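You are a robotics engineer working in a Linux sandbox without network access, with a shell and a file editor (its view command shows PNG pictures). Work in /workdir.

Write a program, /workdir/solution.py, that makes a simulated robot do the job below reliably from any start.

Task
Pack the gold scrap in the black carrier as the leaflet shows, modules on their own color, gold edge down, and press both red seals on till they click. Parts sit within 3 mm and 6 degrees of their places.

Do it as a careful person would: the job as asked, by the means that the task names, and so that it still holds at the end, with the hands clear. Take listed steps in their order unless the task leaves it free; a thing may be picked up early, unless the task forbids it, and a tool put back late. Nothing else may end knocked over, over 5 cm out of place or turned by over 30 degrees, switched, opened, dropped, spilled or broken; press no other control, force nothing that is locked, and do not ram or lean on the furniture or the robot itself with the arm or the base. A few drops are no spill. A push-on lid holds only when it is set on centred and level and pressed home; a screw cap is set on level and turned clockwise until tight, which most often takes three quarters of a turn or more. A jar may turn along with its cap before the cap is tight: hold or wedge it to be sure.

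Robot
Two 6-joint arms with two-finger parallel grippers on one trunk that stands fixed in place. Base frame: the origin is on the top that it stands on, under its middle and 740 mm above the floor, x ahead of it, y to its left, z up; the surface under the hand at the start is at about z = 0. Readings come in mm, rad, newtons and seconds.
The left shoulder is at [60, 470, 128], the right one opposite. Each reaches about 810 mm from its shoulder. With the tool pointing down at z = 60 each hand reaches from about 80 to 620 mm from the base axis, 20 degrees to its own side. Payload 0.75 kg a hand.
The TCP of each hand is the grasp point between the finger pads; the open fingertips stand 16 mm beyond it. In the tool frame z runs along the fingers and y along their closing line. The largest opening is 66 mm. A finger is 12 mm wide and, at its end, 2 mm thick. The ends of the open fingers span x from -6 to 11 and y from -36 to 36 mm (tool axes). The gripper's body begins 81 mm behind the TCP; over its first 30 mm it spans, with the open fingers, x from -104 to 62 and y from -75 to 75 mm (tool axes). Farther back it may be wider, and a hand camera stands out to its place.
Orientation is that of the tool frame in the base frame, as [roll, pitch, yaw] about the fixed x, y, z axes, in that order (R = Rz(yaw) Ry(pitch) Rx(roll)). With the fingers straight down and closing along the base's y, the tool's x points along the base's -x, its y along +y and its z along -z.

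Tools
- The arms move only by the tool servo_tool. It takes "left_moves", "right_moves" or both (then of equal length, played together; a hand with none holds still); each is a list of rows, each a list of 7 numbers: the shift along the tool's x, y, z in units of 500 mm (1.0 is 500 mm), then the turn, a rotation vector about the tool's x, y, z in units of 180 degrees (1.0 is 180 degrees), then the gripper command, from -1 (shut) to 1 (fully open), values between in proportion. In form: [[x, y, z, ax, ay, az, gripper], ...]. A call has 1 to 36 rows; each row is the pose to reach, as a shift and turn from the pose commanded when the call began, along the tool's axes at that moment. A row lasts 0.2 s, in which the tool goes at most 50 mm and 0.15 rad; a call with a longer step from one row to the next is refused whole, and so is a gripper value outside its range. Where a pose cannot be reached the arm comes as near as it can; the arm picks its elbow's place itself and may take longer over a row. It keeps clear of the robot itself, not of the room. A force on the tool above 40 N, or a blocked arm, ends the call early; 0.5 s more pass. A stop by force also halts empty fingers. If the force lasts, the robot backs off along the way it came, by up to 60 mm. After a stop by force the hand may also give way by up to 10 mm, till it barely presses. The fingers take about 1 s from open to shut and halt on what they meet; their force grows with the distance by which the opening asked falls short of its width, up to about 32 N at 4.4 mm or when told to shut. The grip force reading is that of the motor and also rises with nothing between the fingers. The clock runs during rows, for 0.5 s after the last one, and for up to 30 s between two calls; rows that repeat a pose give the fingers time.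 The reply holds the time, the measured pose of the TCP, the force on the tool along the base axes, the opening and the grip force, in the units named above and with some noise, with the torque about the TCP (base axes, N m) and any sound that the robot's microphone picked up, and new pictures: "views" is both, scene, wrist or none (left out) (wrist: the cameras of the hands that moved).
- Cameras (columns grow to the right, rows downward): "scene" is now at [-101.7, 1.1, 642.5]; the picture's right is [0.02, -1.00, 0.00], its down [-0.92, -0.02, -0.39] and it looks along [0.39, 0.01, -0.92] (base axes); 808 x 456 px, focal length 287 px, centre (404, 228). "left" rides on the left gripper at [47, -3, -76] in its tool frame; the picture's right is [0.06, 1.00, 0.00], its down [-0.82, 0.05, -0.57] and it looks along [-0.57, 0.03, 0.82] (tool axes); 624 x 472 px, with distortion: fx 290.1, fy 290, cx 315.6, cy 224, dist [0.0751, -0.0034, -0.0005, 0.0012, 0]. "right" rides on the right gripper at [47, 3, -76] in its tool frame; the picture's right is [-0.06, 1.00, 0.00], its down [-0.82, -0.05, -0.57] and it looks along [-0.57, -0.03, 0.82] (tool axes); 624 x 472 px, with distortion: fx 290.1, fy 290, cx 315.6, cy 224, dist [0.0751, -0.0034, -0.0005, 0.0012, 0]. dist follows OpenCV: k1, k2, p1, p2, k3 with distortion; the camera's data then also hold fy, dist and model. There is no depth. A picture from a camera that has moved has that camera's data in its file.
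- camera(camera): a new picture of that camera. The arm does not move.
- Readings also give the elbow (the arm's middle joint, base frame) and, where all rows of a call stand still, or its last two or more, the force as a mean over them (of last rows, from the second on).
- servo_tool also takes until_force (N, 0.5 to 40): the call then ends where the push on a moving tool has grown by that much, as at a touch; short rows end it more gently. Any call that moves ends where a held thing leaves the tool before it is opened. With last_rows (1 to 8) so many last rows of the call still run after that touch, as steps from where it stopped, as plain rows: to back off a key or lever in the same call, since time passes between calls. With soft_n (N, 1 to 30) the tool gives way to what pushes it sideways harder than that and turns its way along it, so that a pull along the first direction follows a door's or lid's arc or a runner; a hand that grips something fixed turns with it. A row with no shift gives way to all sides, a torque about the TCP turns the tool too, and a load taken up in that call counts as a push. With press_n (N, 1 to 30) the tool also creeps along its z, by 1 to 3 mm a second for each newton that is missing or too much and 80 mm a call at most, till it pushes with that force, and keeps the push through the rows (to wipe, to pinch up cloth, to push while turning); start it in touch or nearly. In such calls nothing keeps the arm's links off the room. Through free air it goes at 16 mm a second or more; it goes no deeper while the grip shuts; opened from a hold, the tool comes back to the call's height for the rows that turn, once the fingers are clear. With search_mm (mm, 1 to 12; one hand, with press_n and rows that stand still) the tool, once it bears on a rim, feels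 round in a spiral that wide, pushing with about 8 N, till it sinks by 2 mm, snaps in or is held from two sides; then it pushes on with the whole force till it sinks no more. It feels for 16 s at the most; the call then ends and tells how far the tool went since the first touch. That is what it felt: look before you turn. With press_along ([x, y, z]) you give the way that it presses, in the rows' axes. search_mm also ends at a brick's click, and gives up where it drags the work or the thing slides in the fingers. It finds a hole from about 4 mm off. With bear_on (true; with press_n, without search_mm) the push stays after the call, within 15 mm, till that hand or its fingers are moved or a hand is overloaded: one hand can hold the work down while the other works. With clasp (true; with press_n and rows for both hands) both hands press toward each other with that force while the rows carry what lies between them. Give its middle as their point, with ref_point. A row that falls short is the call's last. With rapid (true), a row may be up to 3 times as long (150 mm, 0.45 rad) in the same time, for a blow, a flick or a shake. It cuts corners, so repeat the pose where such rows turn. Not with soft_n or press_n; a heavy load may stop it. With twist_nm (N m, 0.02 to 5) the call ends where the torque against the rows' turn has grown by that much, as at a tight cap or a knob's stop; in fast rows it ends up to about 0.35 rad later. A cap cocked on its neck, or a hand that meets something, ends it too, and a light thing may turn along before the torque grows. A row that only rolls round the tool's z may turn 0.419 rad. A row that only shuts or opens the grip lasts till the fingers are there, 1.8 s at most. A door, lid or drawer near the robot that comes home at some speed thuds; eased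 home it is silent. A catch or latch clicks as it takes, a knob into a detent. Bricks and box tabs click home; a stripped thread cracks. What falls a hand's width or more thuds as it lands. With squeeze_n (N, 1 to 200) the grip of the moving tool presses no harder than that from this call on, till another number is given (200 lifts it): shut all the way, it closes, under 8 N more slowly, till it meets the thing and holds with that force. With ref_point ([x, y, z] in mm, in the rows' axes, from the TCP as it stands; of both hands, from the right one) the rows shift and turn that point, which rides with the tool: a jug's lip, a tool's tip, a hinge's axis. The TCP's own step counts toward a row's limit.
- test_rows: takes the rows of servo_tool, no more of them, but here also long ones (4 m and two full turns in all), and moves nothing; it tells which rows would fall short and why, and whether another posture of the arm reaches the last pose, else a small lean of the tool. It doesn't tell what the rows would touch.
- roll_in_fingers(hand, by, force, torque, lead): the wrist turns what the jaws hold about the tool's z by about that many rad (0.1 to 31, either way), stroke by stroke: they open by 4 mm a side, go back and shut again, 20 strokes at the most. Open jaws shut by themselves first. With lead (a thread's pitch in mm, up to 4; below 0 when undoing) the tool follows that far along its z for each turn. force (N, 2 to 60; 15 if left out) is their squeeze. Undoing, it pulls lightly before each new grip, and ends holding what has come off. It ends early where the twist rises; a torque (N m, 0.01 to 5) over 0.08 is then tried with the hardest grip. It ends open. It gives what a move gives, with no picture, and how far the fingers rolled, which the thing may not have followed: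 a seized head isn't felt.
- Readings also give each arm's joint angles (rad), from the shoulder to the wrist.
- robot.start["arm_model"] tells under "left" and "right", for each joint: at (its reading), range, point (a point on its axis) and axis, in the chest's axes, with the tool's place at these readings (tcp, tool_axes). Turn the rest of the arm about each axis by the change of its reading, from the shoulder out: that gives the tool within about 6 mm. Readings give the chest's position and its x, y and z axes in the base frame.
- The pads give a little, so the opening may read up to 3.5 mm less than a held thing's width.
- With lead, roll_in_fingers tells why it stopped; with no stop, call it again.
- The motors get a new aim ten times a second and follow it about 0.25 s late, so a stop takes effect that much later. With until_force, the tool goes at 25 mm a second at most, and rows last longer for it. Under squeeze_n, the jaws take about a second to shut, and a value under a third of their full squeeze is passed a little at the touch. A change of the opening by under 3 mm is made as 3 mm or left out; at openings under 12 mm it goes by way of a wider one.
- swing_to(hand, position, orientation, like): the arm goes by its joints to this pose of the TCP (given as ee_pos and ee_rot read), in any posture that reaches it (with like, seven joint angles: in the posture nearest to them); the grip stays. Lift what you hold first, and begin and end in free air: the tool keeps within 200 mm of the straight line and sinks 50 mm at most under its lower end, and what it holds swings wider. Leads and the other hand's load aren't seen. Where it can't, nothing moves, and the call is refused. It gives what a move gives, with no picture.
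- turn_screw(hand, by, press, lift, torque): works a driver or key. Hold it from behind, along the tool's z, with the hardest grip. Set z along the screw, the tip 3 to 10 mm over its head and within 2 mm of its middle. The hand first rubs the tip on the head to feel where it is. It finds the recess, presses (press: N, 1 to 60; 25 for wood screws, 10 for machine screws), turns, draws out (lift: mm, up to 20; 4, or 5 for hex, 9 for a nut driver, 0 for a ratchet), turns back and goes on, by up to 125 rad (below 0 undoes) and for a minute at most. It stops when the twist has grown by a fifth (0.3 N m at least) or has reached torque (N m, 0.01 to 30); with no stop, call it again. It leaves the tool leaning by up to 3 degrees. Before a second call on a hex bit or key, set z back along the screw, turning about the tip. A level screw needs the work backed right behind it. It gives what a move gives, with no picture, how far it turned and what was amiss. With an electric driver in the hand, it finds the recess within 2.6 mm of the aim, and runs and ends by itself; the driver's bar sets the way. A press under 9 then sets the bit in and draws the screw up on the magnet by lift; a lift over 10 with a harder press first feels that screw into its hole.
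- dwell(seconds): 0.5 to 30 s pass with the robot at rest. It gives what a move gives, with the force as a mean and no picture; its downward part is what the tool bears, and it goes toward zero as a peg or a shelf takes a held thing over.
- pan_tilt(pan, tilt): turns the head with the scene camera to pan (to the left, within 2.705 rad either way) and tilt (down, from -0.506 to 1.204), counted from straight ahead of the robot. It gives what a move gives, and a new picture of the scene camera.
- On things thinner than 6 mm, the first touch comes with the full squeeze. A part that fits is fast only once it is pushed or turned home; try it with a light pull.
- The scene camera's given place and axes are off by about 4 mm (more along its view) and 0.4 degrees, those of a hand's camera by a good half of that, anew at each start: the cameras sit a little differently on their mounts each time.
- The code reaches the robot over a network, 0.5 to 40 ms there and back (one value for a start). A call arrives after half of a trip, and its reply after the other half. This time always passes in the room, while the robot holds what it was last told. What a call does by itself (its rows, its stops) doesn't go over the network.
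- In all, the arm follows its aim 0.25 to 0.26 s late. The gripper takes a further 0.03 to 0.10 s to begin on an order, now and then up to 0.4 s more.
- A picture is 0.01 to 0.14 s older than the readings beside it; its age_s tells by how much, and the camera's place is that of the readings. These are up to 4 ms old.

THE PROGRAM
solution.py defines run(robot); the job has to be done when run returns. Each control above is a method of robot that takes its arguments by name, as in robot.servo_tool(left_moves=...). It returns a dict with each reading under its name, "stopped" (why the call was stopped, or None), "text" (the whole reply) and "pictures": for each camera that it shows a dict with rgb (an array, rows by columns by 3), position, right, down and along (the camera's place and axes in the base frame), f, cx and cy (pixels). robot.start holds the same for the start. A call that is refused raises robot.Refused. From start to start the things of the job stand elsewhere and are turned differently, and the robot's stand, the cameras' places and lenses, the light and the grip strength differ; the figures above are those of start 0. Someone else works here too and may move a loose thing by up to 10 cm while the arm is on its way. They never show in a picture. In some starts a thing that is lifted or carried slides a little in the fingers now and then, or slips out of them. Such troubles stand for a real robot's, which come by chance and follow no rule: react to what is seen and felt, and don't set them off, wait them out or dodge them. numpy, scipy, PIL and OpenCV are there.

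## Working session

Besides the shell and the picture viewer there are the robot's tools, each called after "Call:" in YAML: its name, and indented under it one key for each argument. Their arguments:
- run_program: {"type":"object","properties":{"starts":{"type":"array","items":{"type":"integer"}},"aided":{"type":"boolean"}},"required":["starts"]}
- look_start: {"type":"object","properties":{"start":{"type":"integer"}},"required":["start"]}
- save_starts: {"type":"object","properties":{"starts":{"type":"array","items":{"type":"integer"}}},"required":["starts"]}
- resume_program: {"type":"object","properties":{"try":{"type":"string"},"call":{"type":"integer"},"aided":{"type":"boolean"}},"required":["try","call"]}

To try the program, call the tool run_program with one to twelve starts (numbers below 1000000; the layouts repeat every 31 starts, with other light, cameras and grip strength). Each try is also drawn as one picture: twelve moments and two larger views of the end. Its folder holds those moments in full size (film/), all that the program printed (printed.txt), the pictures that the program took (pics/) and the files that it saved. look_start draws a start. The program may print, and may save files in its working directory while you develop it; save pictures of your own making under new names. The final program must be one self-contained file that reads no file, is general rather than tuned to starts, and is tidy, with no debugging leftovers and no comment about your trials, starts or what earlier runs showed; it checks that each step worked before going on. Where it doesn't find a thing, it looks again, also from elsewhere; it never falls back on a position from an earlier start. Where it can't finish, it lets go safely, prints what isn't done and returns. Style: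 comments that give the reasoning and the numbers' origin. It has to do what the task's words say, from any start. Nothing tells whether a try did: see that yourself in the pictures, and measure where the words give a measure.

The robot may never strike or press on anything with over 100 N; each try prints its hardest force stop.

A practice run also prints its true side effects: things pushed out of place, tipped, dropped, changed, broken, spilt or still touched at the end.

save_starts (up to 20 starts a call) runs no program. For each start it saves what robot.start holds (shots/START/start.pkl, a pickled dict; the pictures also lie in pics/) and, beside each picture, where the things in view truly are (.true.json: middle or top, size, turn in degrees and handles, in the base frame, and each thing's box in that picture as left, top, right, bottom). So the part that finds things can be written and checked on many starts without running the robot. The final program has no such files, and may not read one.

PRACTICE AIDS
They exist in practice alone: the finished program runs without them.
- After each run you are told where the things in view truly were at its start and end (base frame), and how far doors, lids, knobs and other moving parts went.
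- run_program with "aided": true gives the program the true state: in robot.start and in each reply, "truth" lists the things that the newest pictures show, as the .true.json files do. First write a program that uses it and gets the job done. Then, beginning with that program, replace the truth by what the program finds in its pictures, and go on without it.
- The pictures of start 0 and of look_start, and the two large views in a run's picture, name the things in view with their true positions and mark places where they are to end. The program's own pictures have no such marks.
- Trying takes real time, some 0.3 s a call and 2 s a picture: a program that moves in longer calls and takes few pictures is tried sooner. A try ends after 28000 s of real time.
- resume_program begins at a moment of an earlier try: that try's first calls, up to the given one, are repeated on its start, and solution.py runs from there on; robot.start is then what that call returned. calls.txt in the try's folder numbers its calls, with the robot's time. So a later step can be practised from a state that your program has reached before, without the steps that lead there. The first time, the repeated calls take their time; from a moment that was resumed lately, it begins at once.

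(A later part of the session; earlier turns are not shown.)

```bash
cd /workdir && ls && wc -l src/*.py && ls runs | tail -20 && ls runs/024_start77 && free -m
```

```text
__pycache__
build.sh
dev
layouts.txt
pics
runs
shots
solution.py
src
src_013
src_017
src_018
src_019
src_024
start0
v
   132 src/s1_math.py
   281 src/s2_shapes.py
   382 src/s3_vision.py
   159 src/s3b_hunt.py
   217 src/s4_arms.py
   358 src/s5_cell.py
   198 src/s6_plan.py
   464 src/s7_job.py
  2191 total
022_start48
022_start51
023_start35
023_start41
023_start49
023_start51
023_start52
023_start56
024_start49
024_start63
024_start65
024_start67
024_start68
024_start70
024_start71
024_start73
024_start74
024_start75
024_start77
024_start78
calls.txt
film
film.png
log.txt
ov001.jpg
ov002.jpg
ov003.jpg
ov004.jpg
ov005.jpg
ov006.jpg
ov007.jpg
ov008.jpg
ov009.jpg
ov010.jpg
ov011.jpg
ov012.jpg
pics
printed.txt
solution.py
st001.pkl
st002.pkl
st003.pkl
st004.pkl
st005.pkl
st006.pkl
st007.pkl
st008.pkl
st009.pkl
st010.pkl
st011.pkl
st012.pkl
               total        used        free      shared  buff/cache   available
Mem:            3984         365        3637          13         210        3618
Swap:              0           0           0
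```

```bash
cd /workdir && cat src/s1_math.py src/s2_shapes.py
```

```text
"""Pack the gold scrap: modules, chips, keeper bar, lid and seals, in the leaflet's order.

The arms' readings are off by millimetres and degrees while the seats leave
about 1 mm of play, so nothing is placed by the readings alone.  Edge models of
the things are fitted to every picture, and one Kalman filter estimates both
where the things are and how far each joint's reading is off.

Units are mm, rad and N.  A pose is a 4x4 matrix.
"""
import contextlib
import copy
import functools
import itertools
import re

import cv2
import numpy as np
from scipy.ndimage import gaussian_filter, gaussian_filter1d, maximum_filter
from scipy.spatial.distance import cdist
from scipy.spatial.transform import Rotation

# ----------------------------------------------------------------------------
# Poses
# ----------------------------------------------------------------------------
EYE = np.eye(4)
UP = np.array([0.0, 0, 1])
DEG = np.pi / 180
CUBE = np.array(list(itertools.product((-1, 1), repeat=3)))


def pose(rot=EYE[:3, :3], pos=(0, 0, 0)):
    T = np.eye(4)
    T[:3, :3], T[:3, 3] = rot, pos
    return T


def shift(x=0.0, y=0.0, z=0.0):
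    return pose(pos=(x, y, z))


def turn(axis, angle):
    """A turn about the x (0), y (1) or z (2) axis."""
    T = np.eye(4)
    i, j = (axis + 1) % 3, (axis + 2) % 3
    T[i, i] = T[j, j] = np.cos(angle)
    T[j, i] = np.sin(angle)
    T[i, j] = -T[j, i]
    return T


def inv(T):
    return pose(T[:3, :3].T, -T[:3, :3].T @ T[:3, 3])


def apply(T, points):
    return np.asarray(points, float) @ T[:3, :3].T + T[:3, 3]


def apply_each(poses, points):
    return np.einsum("nij,kj->nki", poses[:, :3, :3], points) + poses[:, None, :3, 3]


def turned_about(rotations, points, places):
    """The poses with these rotations that bring these points to these places."""
    poses = np.tile(EYE, (len(rotations), 1, 1))
    poses[:, :3, :3], poses[:, :3, 3] = rotations.as_matrix(), places - rotations.apply(np.array(points))
    return poses


def rotvec(T):
    sine = np.array([T[2, 1] - T[1, 2], T[0, 2] - T[2, 0], T[1, 0] - T[0, 1]]) / 2
    angle = np.arctan2(norm(sine), (T[0, 0] + T[1, 1] + T[2, 2] - 1) / 2)
    return sine / np.sinc(angle / np.pi) if angle < 3 else Rotation.from_matrix(T[:3, :3]).as_rotvec()


def nudged(T, d):
    """T shifted by d[:3] and turned by d[3:] about its own origin, both in its parent's axes."""
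    return pose(cv2.Rodrigues(np.array(d[3:], float))[0] @ T[:3, :3], T[:3, 3] + d[:3])


def gap(A, B):
    """The nudge that takes B to A."""
    return np.r_[A[:3, 3] - B[:3, 3], rotvec(A[:3, :3] @ B[:3, :3].T)]


def raised(T, height):
    return shift(z=height) @ T


def flattened(T):
    """T set level on the table."""
    return shift(*T[:2, 3]) @ turn(2, np.arctan2(T[1, 0], T[0, 0]))


def norm(v):
    return np.linalg.norm(v, axis=-1)


def unit(v):
    return v / (norm(v)[..., None] + 1e-12)


# ----------------------------------------------------------------------------
# Arm kinematics (link lengths and joint ranges as robot.start["arm_model"] gives them)
# ----------------------------------------------------------------------------
DOWN = turn(1, np.pi)               # fingers down, hand camera on the robot's side
UPPER_ARM = np.array([60.0, 0, 300])
FOREARM, HAND = 300.0, 199.74
JOINT_MIN = np.array([-3.0, -1.75, 0.45, -3.0, 0.25, -3.0])  # elbow and wrist are kept off
JOINT_MAX = np.array([3.0, 1.18, 3.05, 3.0, 2.15, 3.0])      # their singular, straight poses


def forward(shoulder, q):
    upper = turn(2, q[0]) @ turn(1, q[1])
    fore = upper @ shift(*UPPER_ARM) @ turn(1, q[2]) @ shift(z=FOREARM)
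    return shift(*shoulder) @ fore @ turn(2, q[3]) @ turn(1, q[4]) @ turn(2, q[5]) @ shift(z=HAND)


def inverse(shoulder, T):
    """Elbow-up joint angles for a tool pose; out of reach, those of the stretched arm."""
    wrist = T[:3, 3] - T[:3, 2] * HAND - shoulder
    upper, bend = norm(UPPER_ARM), np.arctan2(UPPER_ARM[0], UPPER_ARM[2])
    elbow = np.arccos(np.clip((wrist @ wrist - upper ** 2 - FOREARM ** 2) / (2 * upper * FOREARM), -1, 1))
    q0 = np.arctan2(wrist[1], wrist[0])
    q1 = (np.arctan2(norm(wrist[:2]), wrist[2]) - bend
          - np.arctan2(FOREARM * np.sin(elbow), upper + FOREARM * np.cos(elbow)))
    q2 = elbow + bend
    M = (turn(2, q0) @ turn(1, q1 + q2))[:3, :3].T @ T[:3, :3]
    return np.array([q0, q1, q2, np.arctan2(M[1, 2], M[0, 2]), np.arccos(np.clip(M[2, 2], -1, 1)),
                     np.arctan2(M[2, 1], -M[2, 0])])


# ----------------------------------------------------------------------------
# What the things look like (sizes measured in close-up pictures)
# ----------------------------------------------------------------------------
# A tint weighs log(R), log(G), log(B) so that it falls across a thing's edge, from inside to
# outside.  Weights that sum to zero do not respond to shading or to shadows.
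DARK = np.array([-1, -1, -1]) / 3
LIGHT = -DARK
GREEN = np.array([-0.8, 1.0, -0.2])
BLUE = np.array([-0.8, -0.2, 1.0])
PURPLE = np.array([0.8, -1.4, 0.6])
GOLD = np.array([0.7, 0.3, -1.0])
GREY = np.array([-0.5, 0.2, 0.9])
PINK = np.array([0.8, -1.0, 0.2])
RED = np.array([1.0, -1.0, 0.0])
WHITE = np.array([-0.4, 0.0, 1.2])


def rectangle(x, y, half_x, half_y):
    return np.array([x, y]) + np.array([[1, -1], [1, 1], [-1, 1], [-1, -1]]) * [half_x, half_y]


def circle(x, y, radius, sides=24):
    a = 2 * np.pi * np.arange(sides) / sides
    return np.array([x, y]) + radius / np.cos(np.pi / sides) ** 0.5 * np.c_[np.cos(a), np.sin(a)]


def rounded(z0, z1, radius, bottom=True):
    """The (inset, height) profile of a side whose edges are rounded off."""
    a = np.linspace(0, np.pi / 2, 4)
    low = [(radius * (1 - s), z0 + radius * (1 - c)) for s, c in zip(np.sin(a), np.cos(a))]
    high = [(radius * (1 - c), z1 - radius * (1 - s)) for s, c in zip(np.sin(a), np.cos(a))]
    return (low if bottom else [(0, z0)]) + high


class Shape:
    """Solid boxes, which hide and obstruct, and sample points along the edges that show."""

    def __init__(self, colour=None, anchor=(0, 0, 0), blob=0, extent=0, period=360, spread=0.1, contrast=0.3):
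        # For searches: a patch of this colour, about blob wide, lies round the anchor.  The outline
        # reaches extent from there, repeats after period degrees and stands out by contrast.
        self.colour, self.anchor, self.blob, self.extent = colour, np.array(anchor, float), blob, extent
        self.period, self.spread, self.contrast = period, np.array([spread, spread, 0.3]), contrast
        self.boxes = np.zeros((0, 6))      # middle and half size
        self.samples = np.zeros((0, 19))   # point, tangent, both faces' normals, outward, tint, line
        self.core, self.core_colours = self.anchor[None], [colour]      # points in its most telling part
        self.lines = 0

    def box(self, x, y, half_x, half_y, z0, z1):
        self.boxes = np.vstack([self.boxes, [x, y, (z0 + z1) / 2, half_x, half_y, (z1 - z0) / 2]])

    def edge(self, a, b, normal_1, normal_2, out, tint, step, frame=EYE):
        """An edge shows where just one of its two faces is turned to the camera."""
        a, b = np.array(a, float), np.array(b, float)
        count = max(1, int(round(norm(b - a) / step)))
        points = a + ((np.arange(count) + 1) / (count + 1))[:, None] * (b - a)
        axes = np.array([unit(b - a), normal_1, normal_2, unit(np.array(out, float))]) @ frame[:3, :3].T
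        rest = np.tile(np.r_[axes.ravel(), tint, self.lines], (count, 1))
        self.samples = np.vstack([self.samples, np.c_[apply(frame, points), rest]])

    def prism(self, corners, profile, tint, step=3.0, frame=EYE):
        """The outline of a convex body; with a profile of one point, of a flat patch."""
        profile = np.array(profile, float)
        rise = np.diff(profile, axis=0)
        slopes = np.vstack([[0, -1], unit(np.c_[rise[:, 1], rise[:, 0]]), [0, 1]])
        along = unit(np.roll(corners, -1, 0) - corners)
        sides = np.c_[along[:, 1], -along[:, 0]]
        for i, side in enumerate(sides):
            a, b = corners[i], corners[(i + 1) % len(corners)]
            for (inset, z), below, above in zip(profile, slopes, slopes[1:]):
                n1, n2 = np.r_[side * below[0], below[1]], np.r_[side * above[0], above[1]]
                self.edge(np.r_[a - inset * side, z], np.r_[b - inset * side, z], n1, n2,
                          n1 + n2 + 1e-3 * np.r_[side, 0], tint, step, frame)
            if profile[-1, 1] - profile[0, 1] > 6 and (len(corners) > 4 or len(profile) == 2):
                n1, n2 = np.r_[sides[i - 1], 0], np.r_[side, 0]
                self.edge(np.r_[a, profile[0, 1]], np.r_[a, profile[-1, 1]], n1, n2, n1 + n2, tint, step, frame)
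            self.lines += len(corners) == 4 or i % 6 == 5

    def patch(self, corners, z, tint, step=3.0, frame=EYE):
        self.prism(corners, [(0, z)], tint, step, frame)

    def surface(self, step=5.0):
        """Points all over the solid boxes, for clearance checks."""
        parts = []
        for box in self.boxes:
            axes = [np.linspace(-1, 1, int(np.ceil(2 * h / step)) + 1) for h in box[3:]]
            grid = np.stack(np.meshgrid(*axes), -1).reshape(-1, 3)
            parts.append(box[:3] + grid[abs(grid).max(1) == 1] * box[3:])
        return np.vstack(parts)


# The carrier's frame: the origin under its middle, x toward the chips.
FLOOR = 8.0
SLOT_X = -100.0 + 20 * np.arange(6)     # three green stripes, then three blue ones
SLOT_TOP, SLOT_END = 26.0, 67.5
PAD_X = {"large chip": 48.0, "small chip": 99.0}
PAD_Y, PAD_TOP, GUIDE_TOP = 38.0, 13.45, 19.0
CHIP_HALF = {"large chip": 24.5, "small chip": 17.5}
BAR_X, HOLE_X, POST_TOP = -50.0, 63.0, 52.0
STUD_X, STUD_TOP, SEAL_SEAT = 152.0, 24.5, 13.2
MODULES = ("green module", "blue module")
MODULE_HALF, MODULE_HEIGHT, PITCH = 66.6, 30.0, 15.75    # its eight packages are PITCH apart
PINS, PLATE_TOP = 3.3, 7.1              # heights on a chip
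BAR_HEIGHT, SEAL_HEIGHT, SEAL_RADIUS = 15.6, 17.0, 8.85
LID_TOP, HANDLE_TOP, TAB_TOP = 56.0, 74.0, 4.0
RACK_Y, RACK_FLOOR = -65.0 + 26 * np.arange(6), 8.0
PEDESTAL_TOP = 16.0                     # the chips wait on foam blocks
LEAFLET_LEAN = 30 * DEG
TABLE_X, TABLE_Y = (-80, 720), 720      # as far as either arm can work
TABLE_MIDDLE = np.array([320.0, 0, 0])


# Each shape's colour, used to seed searches, is (log R/G, log B/G, log brightness) less the table's.
def carrier_shape():
    s = Shape((-0.10, 0.21, -0.76), (0, 0, FLOOR), 250, 190, 360, 0.06)
    s.box(0, 0, 168, 84, 0, FLOOR)
    s.prism(rectangle(0, 0, 168, 84), rounded(0, FLOOR, 2.0), DARK, 6)
    for i, x in enumerate(SLOT_X):
        s.patch(rectangle(x, 0, 6.05, 50), FLOOR, GREEN if i < 3 else BLUE, 4)
    for side in (-1, 1):
        s.box(BAR_X, side * 63.5, 62, 7.5, FLOOR, SLOT_TOP)
        s.box(BAR_X + side * HOLE_X, 0, 3, 3, FLOOR, POST_TOP)
        s.box(side * STUD_X, 0, 4, 4, FLOOR, STUD_TOP)
        for kind, tint in (("large chip", PURPLE), ("small chip", LIGHT)):
            x, half = PAD_X[kind], CHIP_HALF[kind]
            s.box(x, side * PAD_Y, half - 6, half - 6, FLOOR, PAD_TOP)
            s.patch(rectangle(x, side * PAD_Y, half - 6, half - 6), PAD_TOP, tint)
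            for cx, cy in rectangle(x, side * PAD_Y, half - 1.25, half - 1.25):
                s.box(cx, cy, 4.75, 4.75, FLOOR, GUIDE_TOP)
    return s


def rack_shape():
    """The wooden rack with its modules in it."""
    s = Shape((0.05, -0.02, -0.7), (0, 0, RACK_FLOOR), 150, 105, 180, 0.1)
    s.box(0, 0, 72, 79, 0, RACK_FLOOR)
    s.prism(rectangle(0, 0, 72, 79), [(0, 0), (0, RACK_FLOOR)], DARK, 8)
    for side in (-1, 1):
        s.box(side * 55, 0, 6, 79, RACK_FLOOR, 20)
    for y in RACK_Y:
        s.prism(rectangle(0, y, MODULE_HALF, 1.3), [(0, RACK_FLOOR), (0, RACK_FLOOR + MODULE_HEIGHT)], DARK, 8)
    return s


def module_shape(tint, colour):
    s = Shape(colour, (0, 0, MODULE_HEIGHT), 18, 67, 180, 0.22, 0.4)
    s.box(0, 0, MODULE_HALF, 0.65, 0, MODULE_HEIGHT)
    s.box(0, 0, MODULE_HALF - 6, 1.9, 8, 21)
    s.core = np.array([(x, 0, z) for x in np.linspace(-61, 61, 7) for z in (15, 26)])
    lit = (tint + LIGHT) / 2
    for end in (-1, 1):     # from above, only the rim's ends tell where along its length it is
        s.edge((end * MODULE_HALF, -0.6, MODULE_HEIGHT), (end * MODULE_HALF, 0.6, MODULE_HEIGHT),
               (-end * 0.5, 0, 0.87), (0, 0, 0), (end, 0, 0), tint, 0.4)
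        s.lines += 1
    for side in (-1, 1):
        for end in (-1, 1):
            a, b = (0, side * 0.65, MODULE_HEIGHT), (end * MODULE_HALF, side * 0.65, MODULE_HEIGHT)
            s.edge(a, b, UP, (0, side, 0), (0, side, 0), tint, 4)
            s.edge(a, b, -UP, (0, side, 0), (0, side, 0), lit, 6)
            s.lines += 1

        def mark(start, end, depth, out, tint, step):
            # The glossy face mirrors its surroundings when seen more than 60 degrees off its normal.
            s.edge((start[0], side * depth, start[1]), (end[0], side * depth, end[1]),
                   (0, side * 0.87, -0.5), (0, 0, 0), out, tint, step)

        for end in (-1, 1):
            mark((end * MODULE_HALF, 6), (end * MODULE_HALF, MODULE_HEIGHT), 0, (end, 0, 0), tint, 3)
            s.lines += 1
        mark((-64, 5.1), (64, 5.1), 0.7, UP, GOLD, 6)
        s.lines += 1
        for x in PITCH * np.arange(-3.5, 4):    # the black packages
            mark((x - 5.5, 21), (x + 5.5, 21), 0.65, -UP, lit, 11)
            mark((x - 5.5, 8), (x - 5.5, 21), 1.3, (1, 0, 0), lit, 13)
            mark((x + 5.5, 8), (x + 5.5, 21), 1.3, (-1, 0, 0), lit, 13)
        s.lines += 1
    return s


def chip_shape(half, tint, profile):
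    s = Shape((0.13, -0.29, -0.40), (0, 0, 8), half, 1.4 * half, 90, 0.08, 0.2)
    s.box(0, 0, half, half, PINS, PLATE_TOP)
    s.box(0, 0, half - 2, half - 2, 0, PINS)
    s.prism(rectangle(0, 0, half, half), profile, tint)
    s.prism(rectangle(0, 0, 0.547 * half, 0.547 * half), [(0, PLATE_TOP), (0, 8)], GOLD, 2.5)
    s.core = np.c_[np.vstack([[0, 0], rectangle(0, 0, 0.4 * half, 0.4 * half)]), np.full(5, 6)]
    s.core_colours += [(0.09, -0.26, 0.05), (-0.08, -0.12, 0.5)]        # gold mirrors the lamps, up to a white glint
    pins = rectangle(0, 0, half - 2, half - 2)      # a plain gold block, which shows only from below
    for a, b in zip(pins, np.roll(pins, -1, 0)):
        s.edge(np.r_[a, 0], np.r_[b, 0], np.r_[-0.2 * unit(a + b), -1], (0, 0, 0), np.r_[a + b, 0], GOLD, 3)
        s.lines += 1
    return s


def bar_shape():
    s = Shape((0.52, 0.34, -0.40), (0, 0, BAR_HEIGHT), 100, 70, 180, 0.2)
    s.box(0, 0, 70, 7.9, 0, BAR_HEIGHT)
    s.prism(rectangle(0, 0, 70, 7.9), [(0, 0), (0, BAR_HEIGHT)], PINK)
    s.core = np.linspace((-66, 0, 8), (66, 0, 8), 9)
    for side in (-1, 1):
        s.patch(circle(side * HOLE_X, 0, 3.75, 12), BAR_HEIGHT, DARK)
    return s


def lid_shape(tabs):
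    """The handle, the clear shell's top edges and the black tabs, which do not show against the carrier."""
    s = Shape((-0.04, 0.10, -0.35), (0, 0, LID_TOP), 170, 170, 180, 0.05)
    s.box(0, 0, 130, 76, 0, LID_TOP)
    s.box(0, 0, 35, 9, LID_TOP, HANDLE_TOP)
    s.prism(rectangle(0, 0, 34.7, 8.9), rounded(LID_TOP - 1.5, HANDLE_TOP, 3.0), DARK)
    s.core, s.core_colours = np.linspace((-30, 0, 65), (30, 0, 65), 5), [(-0.10, 0.20, -0.9)]
    corners = np.c_[rectangle(0, 0, 126.7, 75.4), np.full(4, LID_TOP - 0.3)]
    for a, b in zip(corners, np.roll(corners, 1, 0)):
        side = unit((a + b) * (1, 1, 0))
        s.edge(a, b, side, UP, side + UP, DARK, 14)
        s.lines += 1
    for side in (-1, 1):
        s.box(side * 148, 0, 18, 16, 0, TAB_TOP)
        if tabs:
            s.prism(rectangle(side * 148, 0, 18, 16.1), [(0, 0), (0, TAB_TOP)], DARK)
    return s


def seal_shape():
    """A cap as high as it is wide: only the groove under its top tells which way it lies."""
    s = Shape((1.13, 0.07, -0.74), (0, 0, 0.7 * SEAL_HEIGHT), 20, 15, 1, 0.3, 0.7)
    s.box(0, 0, SEAL_RADIUS - 1, SEAL_RADIUS - 1, 0, SEAL_HEIGHT)
    rim = circle(0, 0, SEAL_RADIUS)
    s.prism(rim, [(0, 0), (0, SEAL_HEIGHT - 0.7), (0.7, SEAL_HEIGHT)], RED, 2.5)
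    for a, b in zip(rim, np.roll(rim, -1, 0)):
        s.edge(np.r_[a, 12.9], np.r_[b, 12.9], np.r_[unit(a + b), 0], (0, 0, 0), UP, LIGHT, 2.5)
    s.lines += 1
    bore = circle(0, 0, 4.2, 12)
    for a, b in zip(bore, np.roll(bore, -1, 0)):
        s.edge(np.r_[a, 0], np.r_[b, 0], -UP, (0, 0, 0), np.r_[a + b, 0], DARK, 2)
    s.core = np.array([(0, 0, 4), (0, 0, 13)])
    return s


def leaflet_shape():
    """A board that leans back; the origin is the middle of its front edge on the table."""
    s = Shape((-0.06, 0.13, 0.06), (15, 0, 30), 400, 230, 150, 0.05, 0.15)
    for z in range(0, 265, 15):
        front = (z + 5) * np.tan(LEAFLET_LEAN)
        s.box((front + 195) / 2, 0, (195 - front) / 2, 211, z, z + 15)
    face = turn(1, LEAFLET_LEAN - np.pi / 2)
    for side in (-1, 1):
        s.edge((0, side * 210, 0), (160, side * 210, 0), (0, 0, 1), (0, 0, -1), (0, side, 0), WHITE, 5, face)
        s.lines += 1
    s.edge((0, -210, 0), (0, 210, 0), (0, 0, 1), (0, 0, -1), (-1, 0, 0), WHITE, 10, face)
    return s


# One finger's outline as the hand camera sees it, in the tool frame with y from the finger's pad.
FINGER = np.array([[18.29, 24.11, -34.79], [7.95, 2.0, 16.0], [7.95, -0.05, 16.0], [-1.7, -0.1, 16.0],
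                   [-28.52, 7.43, -57.33]])
TIP = np.array([3.0, 0, 16])            # the middle between the fingertips
OPEN = 66.0


def fingers_shape():
    """The open fingers' sharp edges: they tell how the hand camera really sits on its mount."""
    s = Shape()
    for side in (-1, 1):
        for a, b, out in (((16.8, 20.96, -27.5), (8.77, 3.72, 12.5), (1, 0, 1)),
                          ((7.9, -0.01, 16.0), (2.6, -0.08, 15.95), (0, -1, 0)),
                          ((-3.64, 0.46, 10.5), (-25.95, 6.71, -50.3), (0, -1, 0))):
            a, b = (np.array([a, b]) + (0, OPEN / 2, 0)) * (1, side, 1)
            s.edge(a, b, (0, 0, 1), (0, 0, -1), np.multiply(out, (1, side, 1)), DARK, norm(b - a) / 20)
            s.lines += 1
    return s


SHAPES = {"carrier": carrier_shape(),
          "green module": module_shape(GREEN, (-0.55, -0.20, -0.9)),
          "blue module": module_shape(BLUE, (-0.35, 0.55, -0.8)),
          "large chip": chip_shape(CHIP_HALF["large chip"], PURPLE, [(0, PINS), (0, PLATE_TOP)]),
          "small chip": chip_shape(CHIP_HALF["small chip"], GREY, [(0, PLATE_TOP)]),    # its sides look black
          "bar": bar_shape(), "lid": lid_shape(True), "lid over carrier": lid_shape(False), "seal": seal_shape(),
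          "rack": rack_shape(), "leaflet": leaflet_shape(), "fingers": fingers_shape()}
```

```bash
cd /workdir && cat src/s3_vision.py
```

```text
# ----------------------------------------------------------------------------
# Estimation
# ----------------------------------------------------------------------------
# Standard deviations of a pose: x, y, z, then turns about x, y, z.
RESTING = np.array([6, 6, 0.2, 0.001, 0.001, 0.08])     # on a level support, place roughly known
LEVEL = np.array([8, 8, 8, 0.005, 0.005, 0.08])         # the same at an unknown height
ASKEW = np.array([2, 2, 2, 0.1, 0.1, 0.1])              # found by a search in several pictures
PUSHED = np.array([6, 6, 0, 0, 0, 0.08])                # added when a thing may have been moved
FIXED = np.full(6, 1e-4)
CHANCE = 0.3        # so much of a wrong outline meets edges by chance; what is hidden counts as much


class Filter:
    """One Gaussian over all unknowns, which come in blocks of six."""

    def __init__(self, like=None):
        self.x, self.P = (like.x.copy(), like.P.copy()) if like else (np.zeros(0), np.zeros((0, 0)))

    def add(self, sigma):
        block = np.arange(6) + len(self.x)
        self.x, self.P = np.pad(self.x, (0, 6)), np.pad(self.P, (0, 6))
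        self.loosen(block, sigma)
        return block

    def loosen(self, block, sigma):
        """Add doubt: six deviations, or rows that each give one direction."""
        rows = np.diag(sigma) if np.ndim(sigma) == 1 else sigma
        self.P[np.ix_(block, block)] += rows.T @ rows

    def forget(self, block, sigma, keep=0.0):
        self.x[block] *= keep
        self.P[block] *= keep
        self.P[:, block] *= keep
        self.loosen(block, np.multiply(sigma, np.sqrt(1 - keep ** 2)))

    def accept(self, fit):
        prior = self.P[np.ix_(fit.active, fit.active)]
        gain = np.linalg.solve(prior, self.P[fit.active]).T
        self.x = self.x + gain @ (fit.x - self.x)[fit.active]
        self.P = self.P - gain @ (prior - fit.covariance) @ gain.T
        self.P = (self.P + self.P.T) / 2


class Thing:
    """Something with a shape, on the table or riding on a parent (an arm or the carrier)."""

    def __init__(self, kalman, kind, T, sigma=RESTING, parent=None):
        self.kalman, self.kind, self.shape = kalman, kind, SHAPES[kind]
        self.block = kalman.add(sigma)
        self.base, self.parent = T, parent
        self.packed = self.lost = False
        self.shunned = []       # (arm, tool pose) of the attempts to take it that have failed

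    def put(self, T, sigma, parent=None):
        self.base, self.parent = T, parent
        self.kalman.forget(self.block, sigma)

    def local(self, x=None):
        return nudged(self.base, (self.kalman.x if x is None else x)[self.block])

    def world(self, x=None):
        return self.local(x) if self.parent is None else self.parent.world(x) @ self.local(x)

    def centre(self, x=None):
        return apply(self.world(x), self.shape.boxes[0, :3])

    def unknowns(self):
        return self.block if self.parent is None else np.r_[self.block, self.parent.unknowns()]


def twins(thing, others):
    """Those of the others that could be taken for the thing by their colour."""
    return [t for t in others if t.shape.colour == thing.shape.colour]


def bodies(things):
    return [(t.world(), t.shape.boxes[0]) for t in things]


def hidden(points, eye, boxes, grow):
    """Which points have one of the boxes between them and the eye."""
    ray = eye - points
    ray[abs(ray) < 1e-9] = 1e-9
    half = boxes[:, 3:] + grow
    a = (boxes[:, :3] - half - points[:, None]) / ray[:, None]
    b = (boxes[:, :3] + half - points[:, None]) / ray[:, None]
    enter, leave = np.minimum(a, b).max(2), np.maximum(a, b).min(2)
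    return ((enter < leave) & (leave * norm(ray)[:, None] > 3) & (enter < 1)).any(1)


def camera_pose(picture):
    axes = np.array([picture["right"], picture["down"], picture["along"]]).T
    return pose(Rotation.from_matrix(axes).as_matrix(), picture["position"])


class View:
    """A picture, the camera's pose as a function of the unknowns, and the hands that may be in the way."""

    def __init__(self, picture, placed, unknowns, hands=()):
        self.hands = list(hands)
        self.rgb = picture["rgb"].astype(np.float32)
        self.focal = np.array([picture["f"], picture.get("fy", picture["f"])])
        self.centre = np.array([picture["cx"], picture["cy"]])
        self.dist = picture.get("dist", np.zeros(5))
        self.world, self.unknowns = placed, unknowns
        self.free = np.ones(self.rgb.shape[:2], np.uint8)

    def project(self, points):
        xy = points[..., :2] / np.maximum(points[..., 2:], 1)
        x, y = xy[..., 0], xy[..., 1]
        k1, k2, p1, p2 = self.dist[:4]
        r = np.minimum(x * x + y * y, 6)
        skew = np.stack([2 * p1 * x * y + p2 * (r + 2 * x * x), p1 * (r + 2 * y * y) + 2 * p2 * x * y], -1)
        return (xy * (1 + k1 * r + k2 * r * r)[..., None] + skew) * self.focal + self.centre

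    def sample(self, image, uv, border=cv2.BORDER_REPLICATE):
        count = uv.size // 2
        table = np.resize(np.clip(uv, -1e4, 1e4).astype(np.float32), (count // 512 + 1, 512, 2))   # for remap's size limit
        values = cv2.remap(image, table, None, cv2.INTER_LINEAR, borderMode=border)
        return values.reshape(-1, *image.shape[2:])[:count].reshape(uv.shape[:-1] + image.shape[2:])

    @functools.lru_cache(12)
    def logs(self, blur):
        return np.log(cv2.GaussianBlur(self.rgb, (0, 0), blur) + 8)

    def mask_fingers(self, mount, width):
        for side in (-1, 1):
            outline = np.vstack([np.linspace(a, b, 12) for a, b in zip(FINGER, FINGER[1:])])
            outline = np.vstack([[27, 60, -44], [27, 14, -44], outline])
            uv = self.project(apply(inv(mount), (outline + (0, width / 2, 0)) * (1, side, 1)))
            far = self.centre[0] + side * 700
            polygon = np.vstack([[far, uv[0, 1]], uv, [uv[-1, 0], 700], [far, 700]])
            cv2.fillPoly(self.free, [np.round(polygon).astype(np.int32)], 0)
        self.free = cv2.erode(self.free, np.ones((7, 7), np.uint8))

    def without(self, placed_boxes):
        """A copy in which these boxes are masked like the fingers."""
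        view = copy.copy(self)
        view.free = self.free.copy()
        for T, box in placed_boxes:
            corners = apply(inv(self.world()) @ T, box[:3] + (box[3:] + 1) * CUBE)
            if corners[:, 2].min() > 20:
                cv2.fillConvexPoly(view.free, cv2.convexHull(np.round(self.project(corners)).astype(np.int32)), 0)
        return view

    def outline(self, shape, X, others=(), masked=True):
        """The edge samples that should show at pose X in the camera's frame; pixels; outward normals."""
        rows = shape.samples
        eye = inv(X)[:3, 3]
        back = eye - rows[:, :3]
        rows = rows[((rows[:, 6:9] * back).sum(1) > 0) != ((rows[:, 9:12] * back).sum(1) > 0)]
        points = apply(X, rows[:, :3])
        uv = self.project(points)
        size = np.array(self.free.shape[::-1])
        keep = (points[:, 2] > 20) & (uv > 3).all(1) & (uv < size - 4).all(1)
        if masked:
            pixel = np.clip(np.round(uv).astype(int), 0, size - 1)
            keep &= self.free[pixel[:, 1], pixel[:, 0]] > 0
        if keep.any() and len(shape.boxes):
            keep[keep] = ~hidden(rows[keep, :3], eye, shape.boxes, -0.4)
        for Y, boxes in others:
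            if keep.any():
                keep[keep] = ~hidden(apply(inv(Y), points[keep]), inv(Y)[:3, 3], boxes, 0.6)
        rows, uv = rows[keep], uv[keep]
        along = unit(self.project(apply(X, rows[:, :3] + 0.05 * rows[:, 3:6])) - uv)
        normal = np.c_[along[:, 1], -along[:, 0]]
        out = self.project(apply(X, rows[:, :3] + 0.05 * rows[:, 12:15])) - uv
        return rows, uv, normal * np.sign((out * normal).sum(1))[:, None]

    def edges(self, uv, normal, tint, reach):
        """How far along each normal the tint falls most, in pixels, and by how much it falls."""
        steps = np.arange(-reach - 4, reach + 4.1, 0.5)
        line = uv[:, None] + steps[:, None] * normal[:, None]
        along = np.c_[-normal[:, 1], normal[:, 0]][:, None]
        profile = sum(self.sample(self.rgb, line + d * along) for d in (-1.3, 0, 1.3)) / 3
        smooth = gaussian_filter1d(profile, 1.5, axis=1)
        level = (np.log(smooth + 8) * tint[:, None]).sum(2)
        fall = np.minimum(level[:, 5:-11] - level[:, 11:-5], 1.0) * (1 - 0.3 * (steps[8:-8] / reach) ** 2)
        i, k = np.arange(len(uv)), fall.argmax(1) + 8
        # The logarithm would pull a blurred edge to its darker side, so the fine place comes
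        # from the plain colour difference between the two sides.
        contrast = smooth[i, k - 4] - smooth[i, k + 4]
        slope = -(gaussian_filter1d(profile, 1.6, axis=1, order=1) * contrast[:, None]).sum(2)
        near = k[:, None] + np.arange(-3, 4)
        k = near[i, slope[i[:, None], near].argmax(1)]
        a, b, c = slope[i, k - 1], slope[i, k], slope[i, k + 1]
        fine = np.clip(0.5 * (a - c) / np.minimum(a - 2 * b + c, -1e-6), -1, 1)
        return steps[k] + 0.5 * fine, fall.max(1) * ((b >= a) & (b >= c))

    def table_colour(self):
        logs, valid, _ = self.from_above(TABLE_MIDDLE, 400, 8)
        logs = logs[valid] if valid.sum() > 50 else np.log(self.rgb[::8, ::8] + 8).reshape(-1, 3)
        colours = np.c_[logs[:, 0] - logs[:, 1], logs[:, 2] - logs[:, 1], logs.mean(1)]
        colours = colours[colours[:, 2] >= np.median(colours[:, 2])]    # the table is bright,
        colours = colours[colours[:, 1] <= np.median(colours[:, 1])]    # and yellower than paper or the lid
        return np.median(colours, 0)

    def likeness(self, logs, colour, spread):
        """From 0 to 1: how much these log colours are like the given one."""
        colours = np.stack([logs[..., 0] - logs[..., 1], logs[..., 2] - logs[..., 1], logs.mean(2)], -1)
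        return np.exp(-0.5 * (((colours - self.table_colour() - colour) / spread) ** 2).sum(2))

    def from_above(self, middle, radius, cell):
        """The picture laid out on the level plane through middle: log colours, validity, points."""
        span = np.arange(-int(radius / cell), int(radius / cell) + 1) * cell
        grid = middle + np.stack([*np.meshgrid(span, span), np.zeros((len(span),) * 2)], -1)
        points = apply(inv(self.world()), grid)
        uv = self.project(points)
        blur = 0.5 * cell * self.focal[0] / norm(middle - self.world()[:3, 3])
        colours = self.sample(cv2.GaussianBlur(self.rgb, (0, 0), max(blur, 0.5)), uv)
        valid = (self.sample(self.free, uv, cv2.BORDER_CONSTANT) > 0) & (points[..., 2] > 20)
        return np.log(colours + 8), valid, grid


class Fit:
    """The unknowns that best explain a thing's edges in a picture, given what was known before."""

    def __init__(self, kalman, view, thing, around, guess=None):
        self.view, self.thing, self.x = view, thing, kalman.x.copy()
        self.active = np.unique(np.r_[view.unknowns, thing.unknowns()])
        self.prior_x, self.covariance = kalman.x[self.active], kalman.P[np.ix_(self.active, self.active)]
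        self.prior = np.linalg.inv(self.covariance)
        self.hits = self.share = self.evidence = self.expected = self.surprise = 0
        shape = thing.shape
        if thing.kind == "lid" and any(t.kind == "carrier" and norm((t.centre() - thing.centre())[:2]) < 100 for t in around):
            shape = SHAPES["lid over carrier"]
        if guess is not None:
            self.solve(*view.outline(shape, inv(view.world()) @ guess), 1000)
        # From a guess or from a wide search, edges are sought ever closer (in pixels).
        for reach in (None, 4, 3, 2, 2) if guess is None else (10, 7, 5, 4, 3, 2, 2):
            others = [(inv(view.world(self.x)) @ t.world(self.x), t.shape.boxes)
                      for t in around + view.hands if t is not thing]
            rows, uv, normal = view.outline(shape, self.relative(self.x), others, thing.kind != "fingers")
            self.expected = len(rows)
            if len(rows) < 6:
                return
            if reach is None:
                every = len(rows) // 130 + 1
                self.search(rows[::every], uv[::every], normal[::every], self.unclaimed(around))
                continue
            offset, fall = view.edges(uv, normal, rows[:, 15:18], reach)
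            clear = fall > 0.06             # about three times the grain of a dim picture
            miss = self.solve(rows[clear], (uv + offset[:, None] * normal)[clear], normal[clear], reach)
        hit = abs(miss) < 0.9
        self.hits = int(hit.sum())
        self.share = self.hits / (self.expected + 3)    # a mere scrap of outline counts less
        line = rows[:, 18].astype(int)                  # in the evidence, short and long lines weigh alike
        self.evidence = (np.minimum(fall, 0.3) / 0.3 / np.bincount(line)[line])[clear][hit].sum()
        self.evidence -= CHANCE * len(set(line))
        moved = self.x[self.active] - self.prior_x
        self.surprise = np.sqrt(moved @ self.prior @ moved)

    def unclaimed(self, around):
        """Where the picture's edges may be this thing's: not on the fingers, nor on the next module's rim."""
        free = self.view.free | (self.thing.kind == "fingers")
        for other in around:
            if other is not self.thing and other.kind in MODULES and self.thing.kind in MODULES:
                rim = np.linspace((-MODULE_HALF, 0, MODULE_HEIGHT), (MODULE_HALF, 0, MODULE_HEIGHT), 12)
                rim = apply(inv(self.view.world(self.x)) @ other.world(self.x), rim)
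                cv2.polylines(free, [np.round(self.view.project(rim[rim[:, 2] > 20])).astype(np.int32)], False, 0, 7)
        return free

    def search(self, rows, uv, normal, free):
        """Try poses all over the filter's doubt, breed from those that lie on edges, and keep the best."""
        chain, X = self.chain(), self.relative(self.x)
        doubt = chain @ self.covariance @ chain.T
        root = np.linalg.cholesky(doubt + 1e-14 * np.eye(6))
        pixels = self.misses(rows, uv, normal)[1] @ root        # how far one deviation moves each sample
        if norm(pixels).max() < 1:
            return
        line = rows[:, 18].astype(int)
        weight = np.bincount(line)[line] ** -0.5
        points, random = rows[:, :3] @ X[:3, :3].T, np.random.default_rng(0)
        tries = np.vstack([np.zeros(6), 1.4 * random.normal(size=(1500, 6))])
        for blur in (2.4, 1.6, 1.0, 0.7):
            d = tries @ root.T
            turned = np.einsum("nij,kj->nki", Rotation.from_rotvec(d[:, 3:]).as_matrix(), points)
            at = self.view.project(turned + (X[:3, 3] + d[:, :3])[:, None])
            logs, step = self.view.logs(blur), 1.5 * blur * normal
            fall = ((self.view.sample(logs, at - step) - self.view.sample(logs, at + step)) * rows[:, 15:18]).sum(2)
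            merit = (np.clip(fall / 0.3, 0, 1) - CHANCE) * self.view.sample(free, at, cv2.BORDER_CONSTANT)
            # Three deviations from the expected pose must be paid for with a tenth of the outline.
            score = merit @ weight / weight.sum() - (tries ** 2).sum(1) / 90
            best = tries[np.argsort(-score)[:20]]
            spread = np.linalg.cholesky(np.linalg.inv(4 * np.eye(6) + pixels.T @ pixels / len(rows) / (blur / 2) ** 2))
            tries = np.vstack([best, np.repeat(best, 25, 0) + random.normal(size=(500, 6)) @ spread.T])
        self.x[self.active] += self.covariance @ chain.T @ np.linalg.solve(doubt, root @ best[0])

    def relative(self, x):
        return inv(self.view.world(x)) @ self.thing.world(x)

    def chain(self):
        """How the thing's pose before the camera changes with each unknown."""
        X = self.relative(self.x)
        return np.array([gap(self.relative(self.x + d), X) for d in np.eye(len(self.x))[self.active] * 1e-5]).T * 1e5

    def misses(self, rows, uv, normal):
        """How far the model's edges lie beyond the found ones, and how that changes with the pose."""
        X = self.relative(self.x)
        points = apply(X, rows[:, :3])
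        miss = ((self.view.project(points) - uv) * normal).sum(1)
        by_point = np.stack([((self.view.project(points + d) - uv) * normal).sum(1) - miss
                             for d in np.eye(3) * 1e-3], 1) * 1e3
        return miss, np.c_[by_point, np.cross(points - X[:3, 3], by_point)]

    def solve(self, rows, uv, normal, reach):
        chain = self.chain()
        line = rows[:, 18].astype(int)
        # Grain is 0.3 px a sample; light and blur shift a whole line by some 0.25 px.
        variance = 0.3 ** 2 + 0.25 ** 2 * np.bincount(line, minlength=1)[line]
        for tighter in (1, 2, 3, 4):
            miss, jacobian = self.misses(rows, uv, normal)
            jacobian = jacobian @ chain
            weight = 1 / (1 + (miss * tighter / (1.5 * reach)) ** 2) ** 2 / variance
            self.covariance = np.linalg.inv(self.prior + jacobian.T @ (jacobian * weight[:, None]))
            self.x[self.active] -= self.covariance @ (self.prior @ (self.x[self.active] - self.prior_x)
                                                      + jacobian.T @ (weight * miss))
        return miss


def seeds(view, shape, height, around):
    """Where, on the level plane at this height, the shape's colour is densest; the best first."""
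    cell = 2.0
    logs, valid, grid = view.from_above(TABLE_MIDDLE + height * UP, TABLE_Y, cell)
    valid &= (grid[..., 0] > TABLE_X[0]) & (grid[..., 0] < TABLE_X[1]) & (abs(grid[..., 1]) < TABLE_Y)
    size = max(3, int(shape.blob / cell))
    density = cv2.GaussianBlur(view.likeness(logs, shape.colour, shape.spread) * valid, (0, 0), size / 3.5)
    peaks = (density == maximum_filter(density, size // 2 + 1)) & (density > 0.08)
    points = grid[peaks][np.argsort(-density[peaks])]
    eye = view.world()[:3, 3]
    for thing in around:
        back = inv(thing.world())
        points = points[~hidden(apply(back, points), apply(back, eye), thing.shape.boxes, -1.0)]
    return points


def match(view, shape, seed, turns, radius):
    """Slide the shape's outline, in each of these orientations, round a seed: best (score, pose)."""
    camera = view.world()
    eye = camera[:3, 3]
    cell = max(norm(seed - eye) / view.focal[0], shape.extent / 120, radius / 60)
    reach = int(radius / cell)
    logs, valid, _ = view.from_above(seed, radius + 1.7 * shape.extent + 8 * cell, cell)
    middle, levels, best = len(valid) // 2, {}, (0.0, shift(*seed) @ turns[0] @ shift(*-shape.anchor))

    def window(image, at):
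        return image[at[1] - reach:at[1] + reach + 1, at[0] - reach:at[0] + reach + 1]

    def lay(points):
        return (eye + (points - eye) * ((seed[2] - eye[2]) / (points[:, 2] - eye[2]))[:, None] - seed)[:, :2] / cell

    for rotation in turns:
        T = shift(*seed) @ rotation @ shift(*-shape.anchor)
        rows, _, _ = view.outline(shape, inv(camera) @ T, masked=False)
        rows = rows[::len(rows) // 120 + 1]
        at = lay(apply(T, rows[:, :3]))
        along = unit(lay(apply(T, rows[:, :3] + 0.05 * rows[:, 3:6])) - at)
        normal = np.c_[along[:, 1], -along[:, 0]]
        normal *= np.sign(((lay(apply(T, rows[:, :3] + 0.05 * rows[:, 12:15])) - at) * normal).sum(1))[:, None]
        ends = np.round(np.stack([at - 1.1 * normal, at + 1.8 * normal], 1)).astype(int) + middle
        score = np.zeros((2 * reach + 1,) * 2, np.float32)
        for (inner, outer), tint in zip(np.clip(ends, reach, 2 * middle - reach), rows[:, 15:18]):
            key = tint.tobytes()
            if key not in levels:
                levels[key] = np.where(valid, logs @ tint.astype(np.float32), np.nan) / shape.contrast
            fall = window(levels[key], inner) - window(levels[key], outer)
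            score += np.fmin(np.fmax(fall, 0), 1)           # what the fingers hide counts nothing
        row, column = np.unravel_index(score.argmax(), score.shape)
        if score.max() / (len(rows) + 3) > best[0]:
            best = (score.max() / (len(rows) + 3), shift((column - reach) * cell, (row - reach) * cell) @ T)
    return best


def align(view, shape, T, radius, span):
    """The best match within radius of pose T and span degrees about the upright: coarse, then fine."""
    step = min(15.0, 500 / shape.extent)                    # turns the outline's ends by about 9 mm
    for _ in range(2):
        angles = np.arange(-(span // step), span // step + 1) * step * DEG
        turns = [turn(2, a) @ pose(T[:3, :3]) for a in angles]
        score, T = match(view, shape, apply(T, shape.anchor), turns, radius)
        radius, span, step = 8 + 0.2 * radius, min(span, step), step / 3
    return score, T
```

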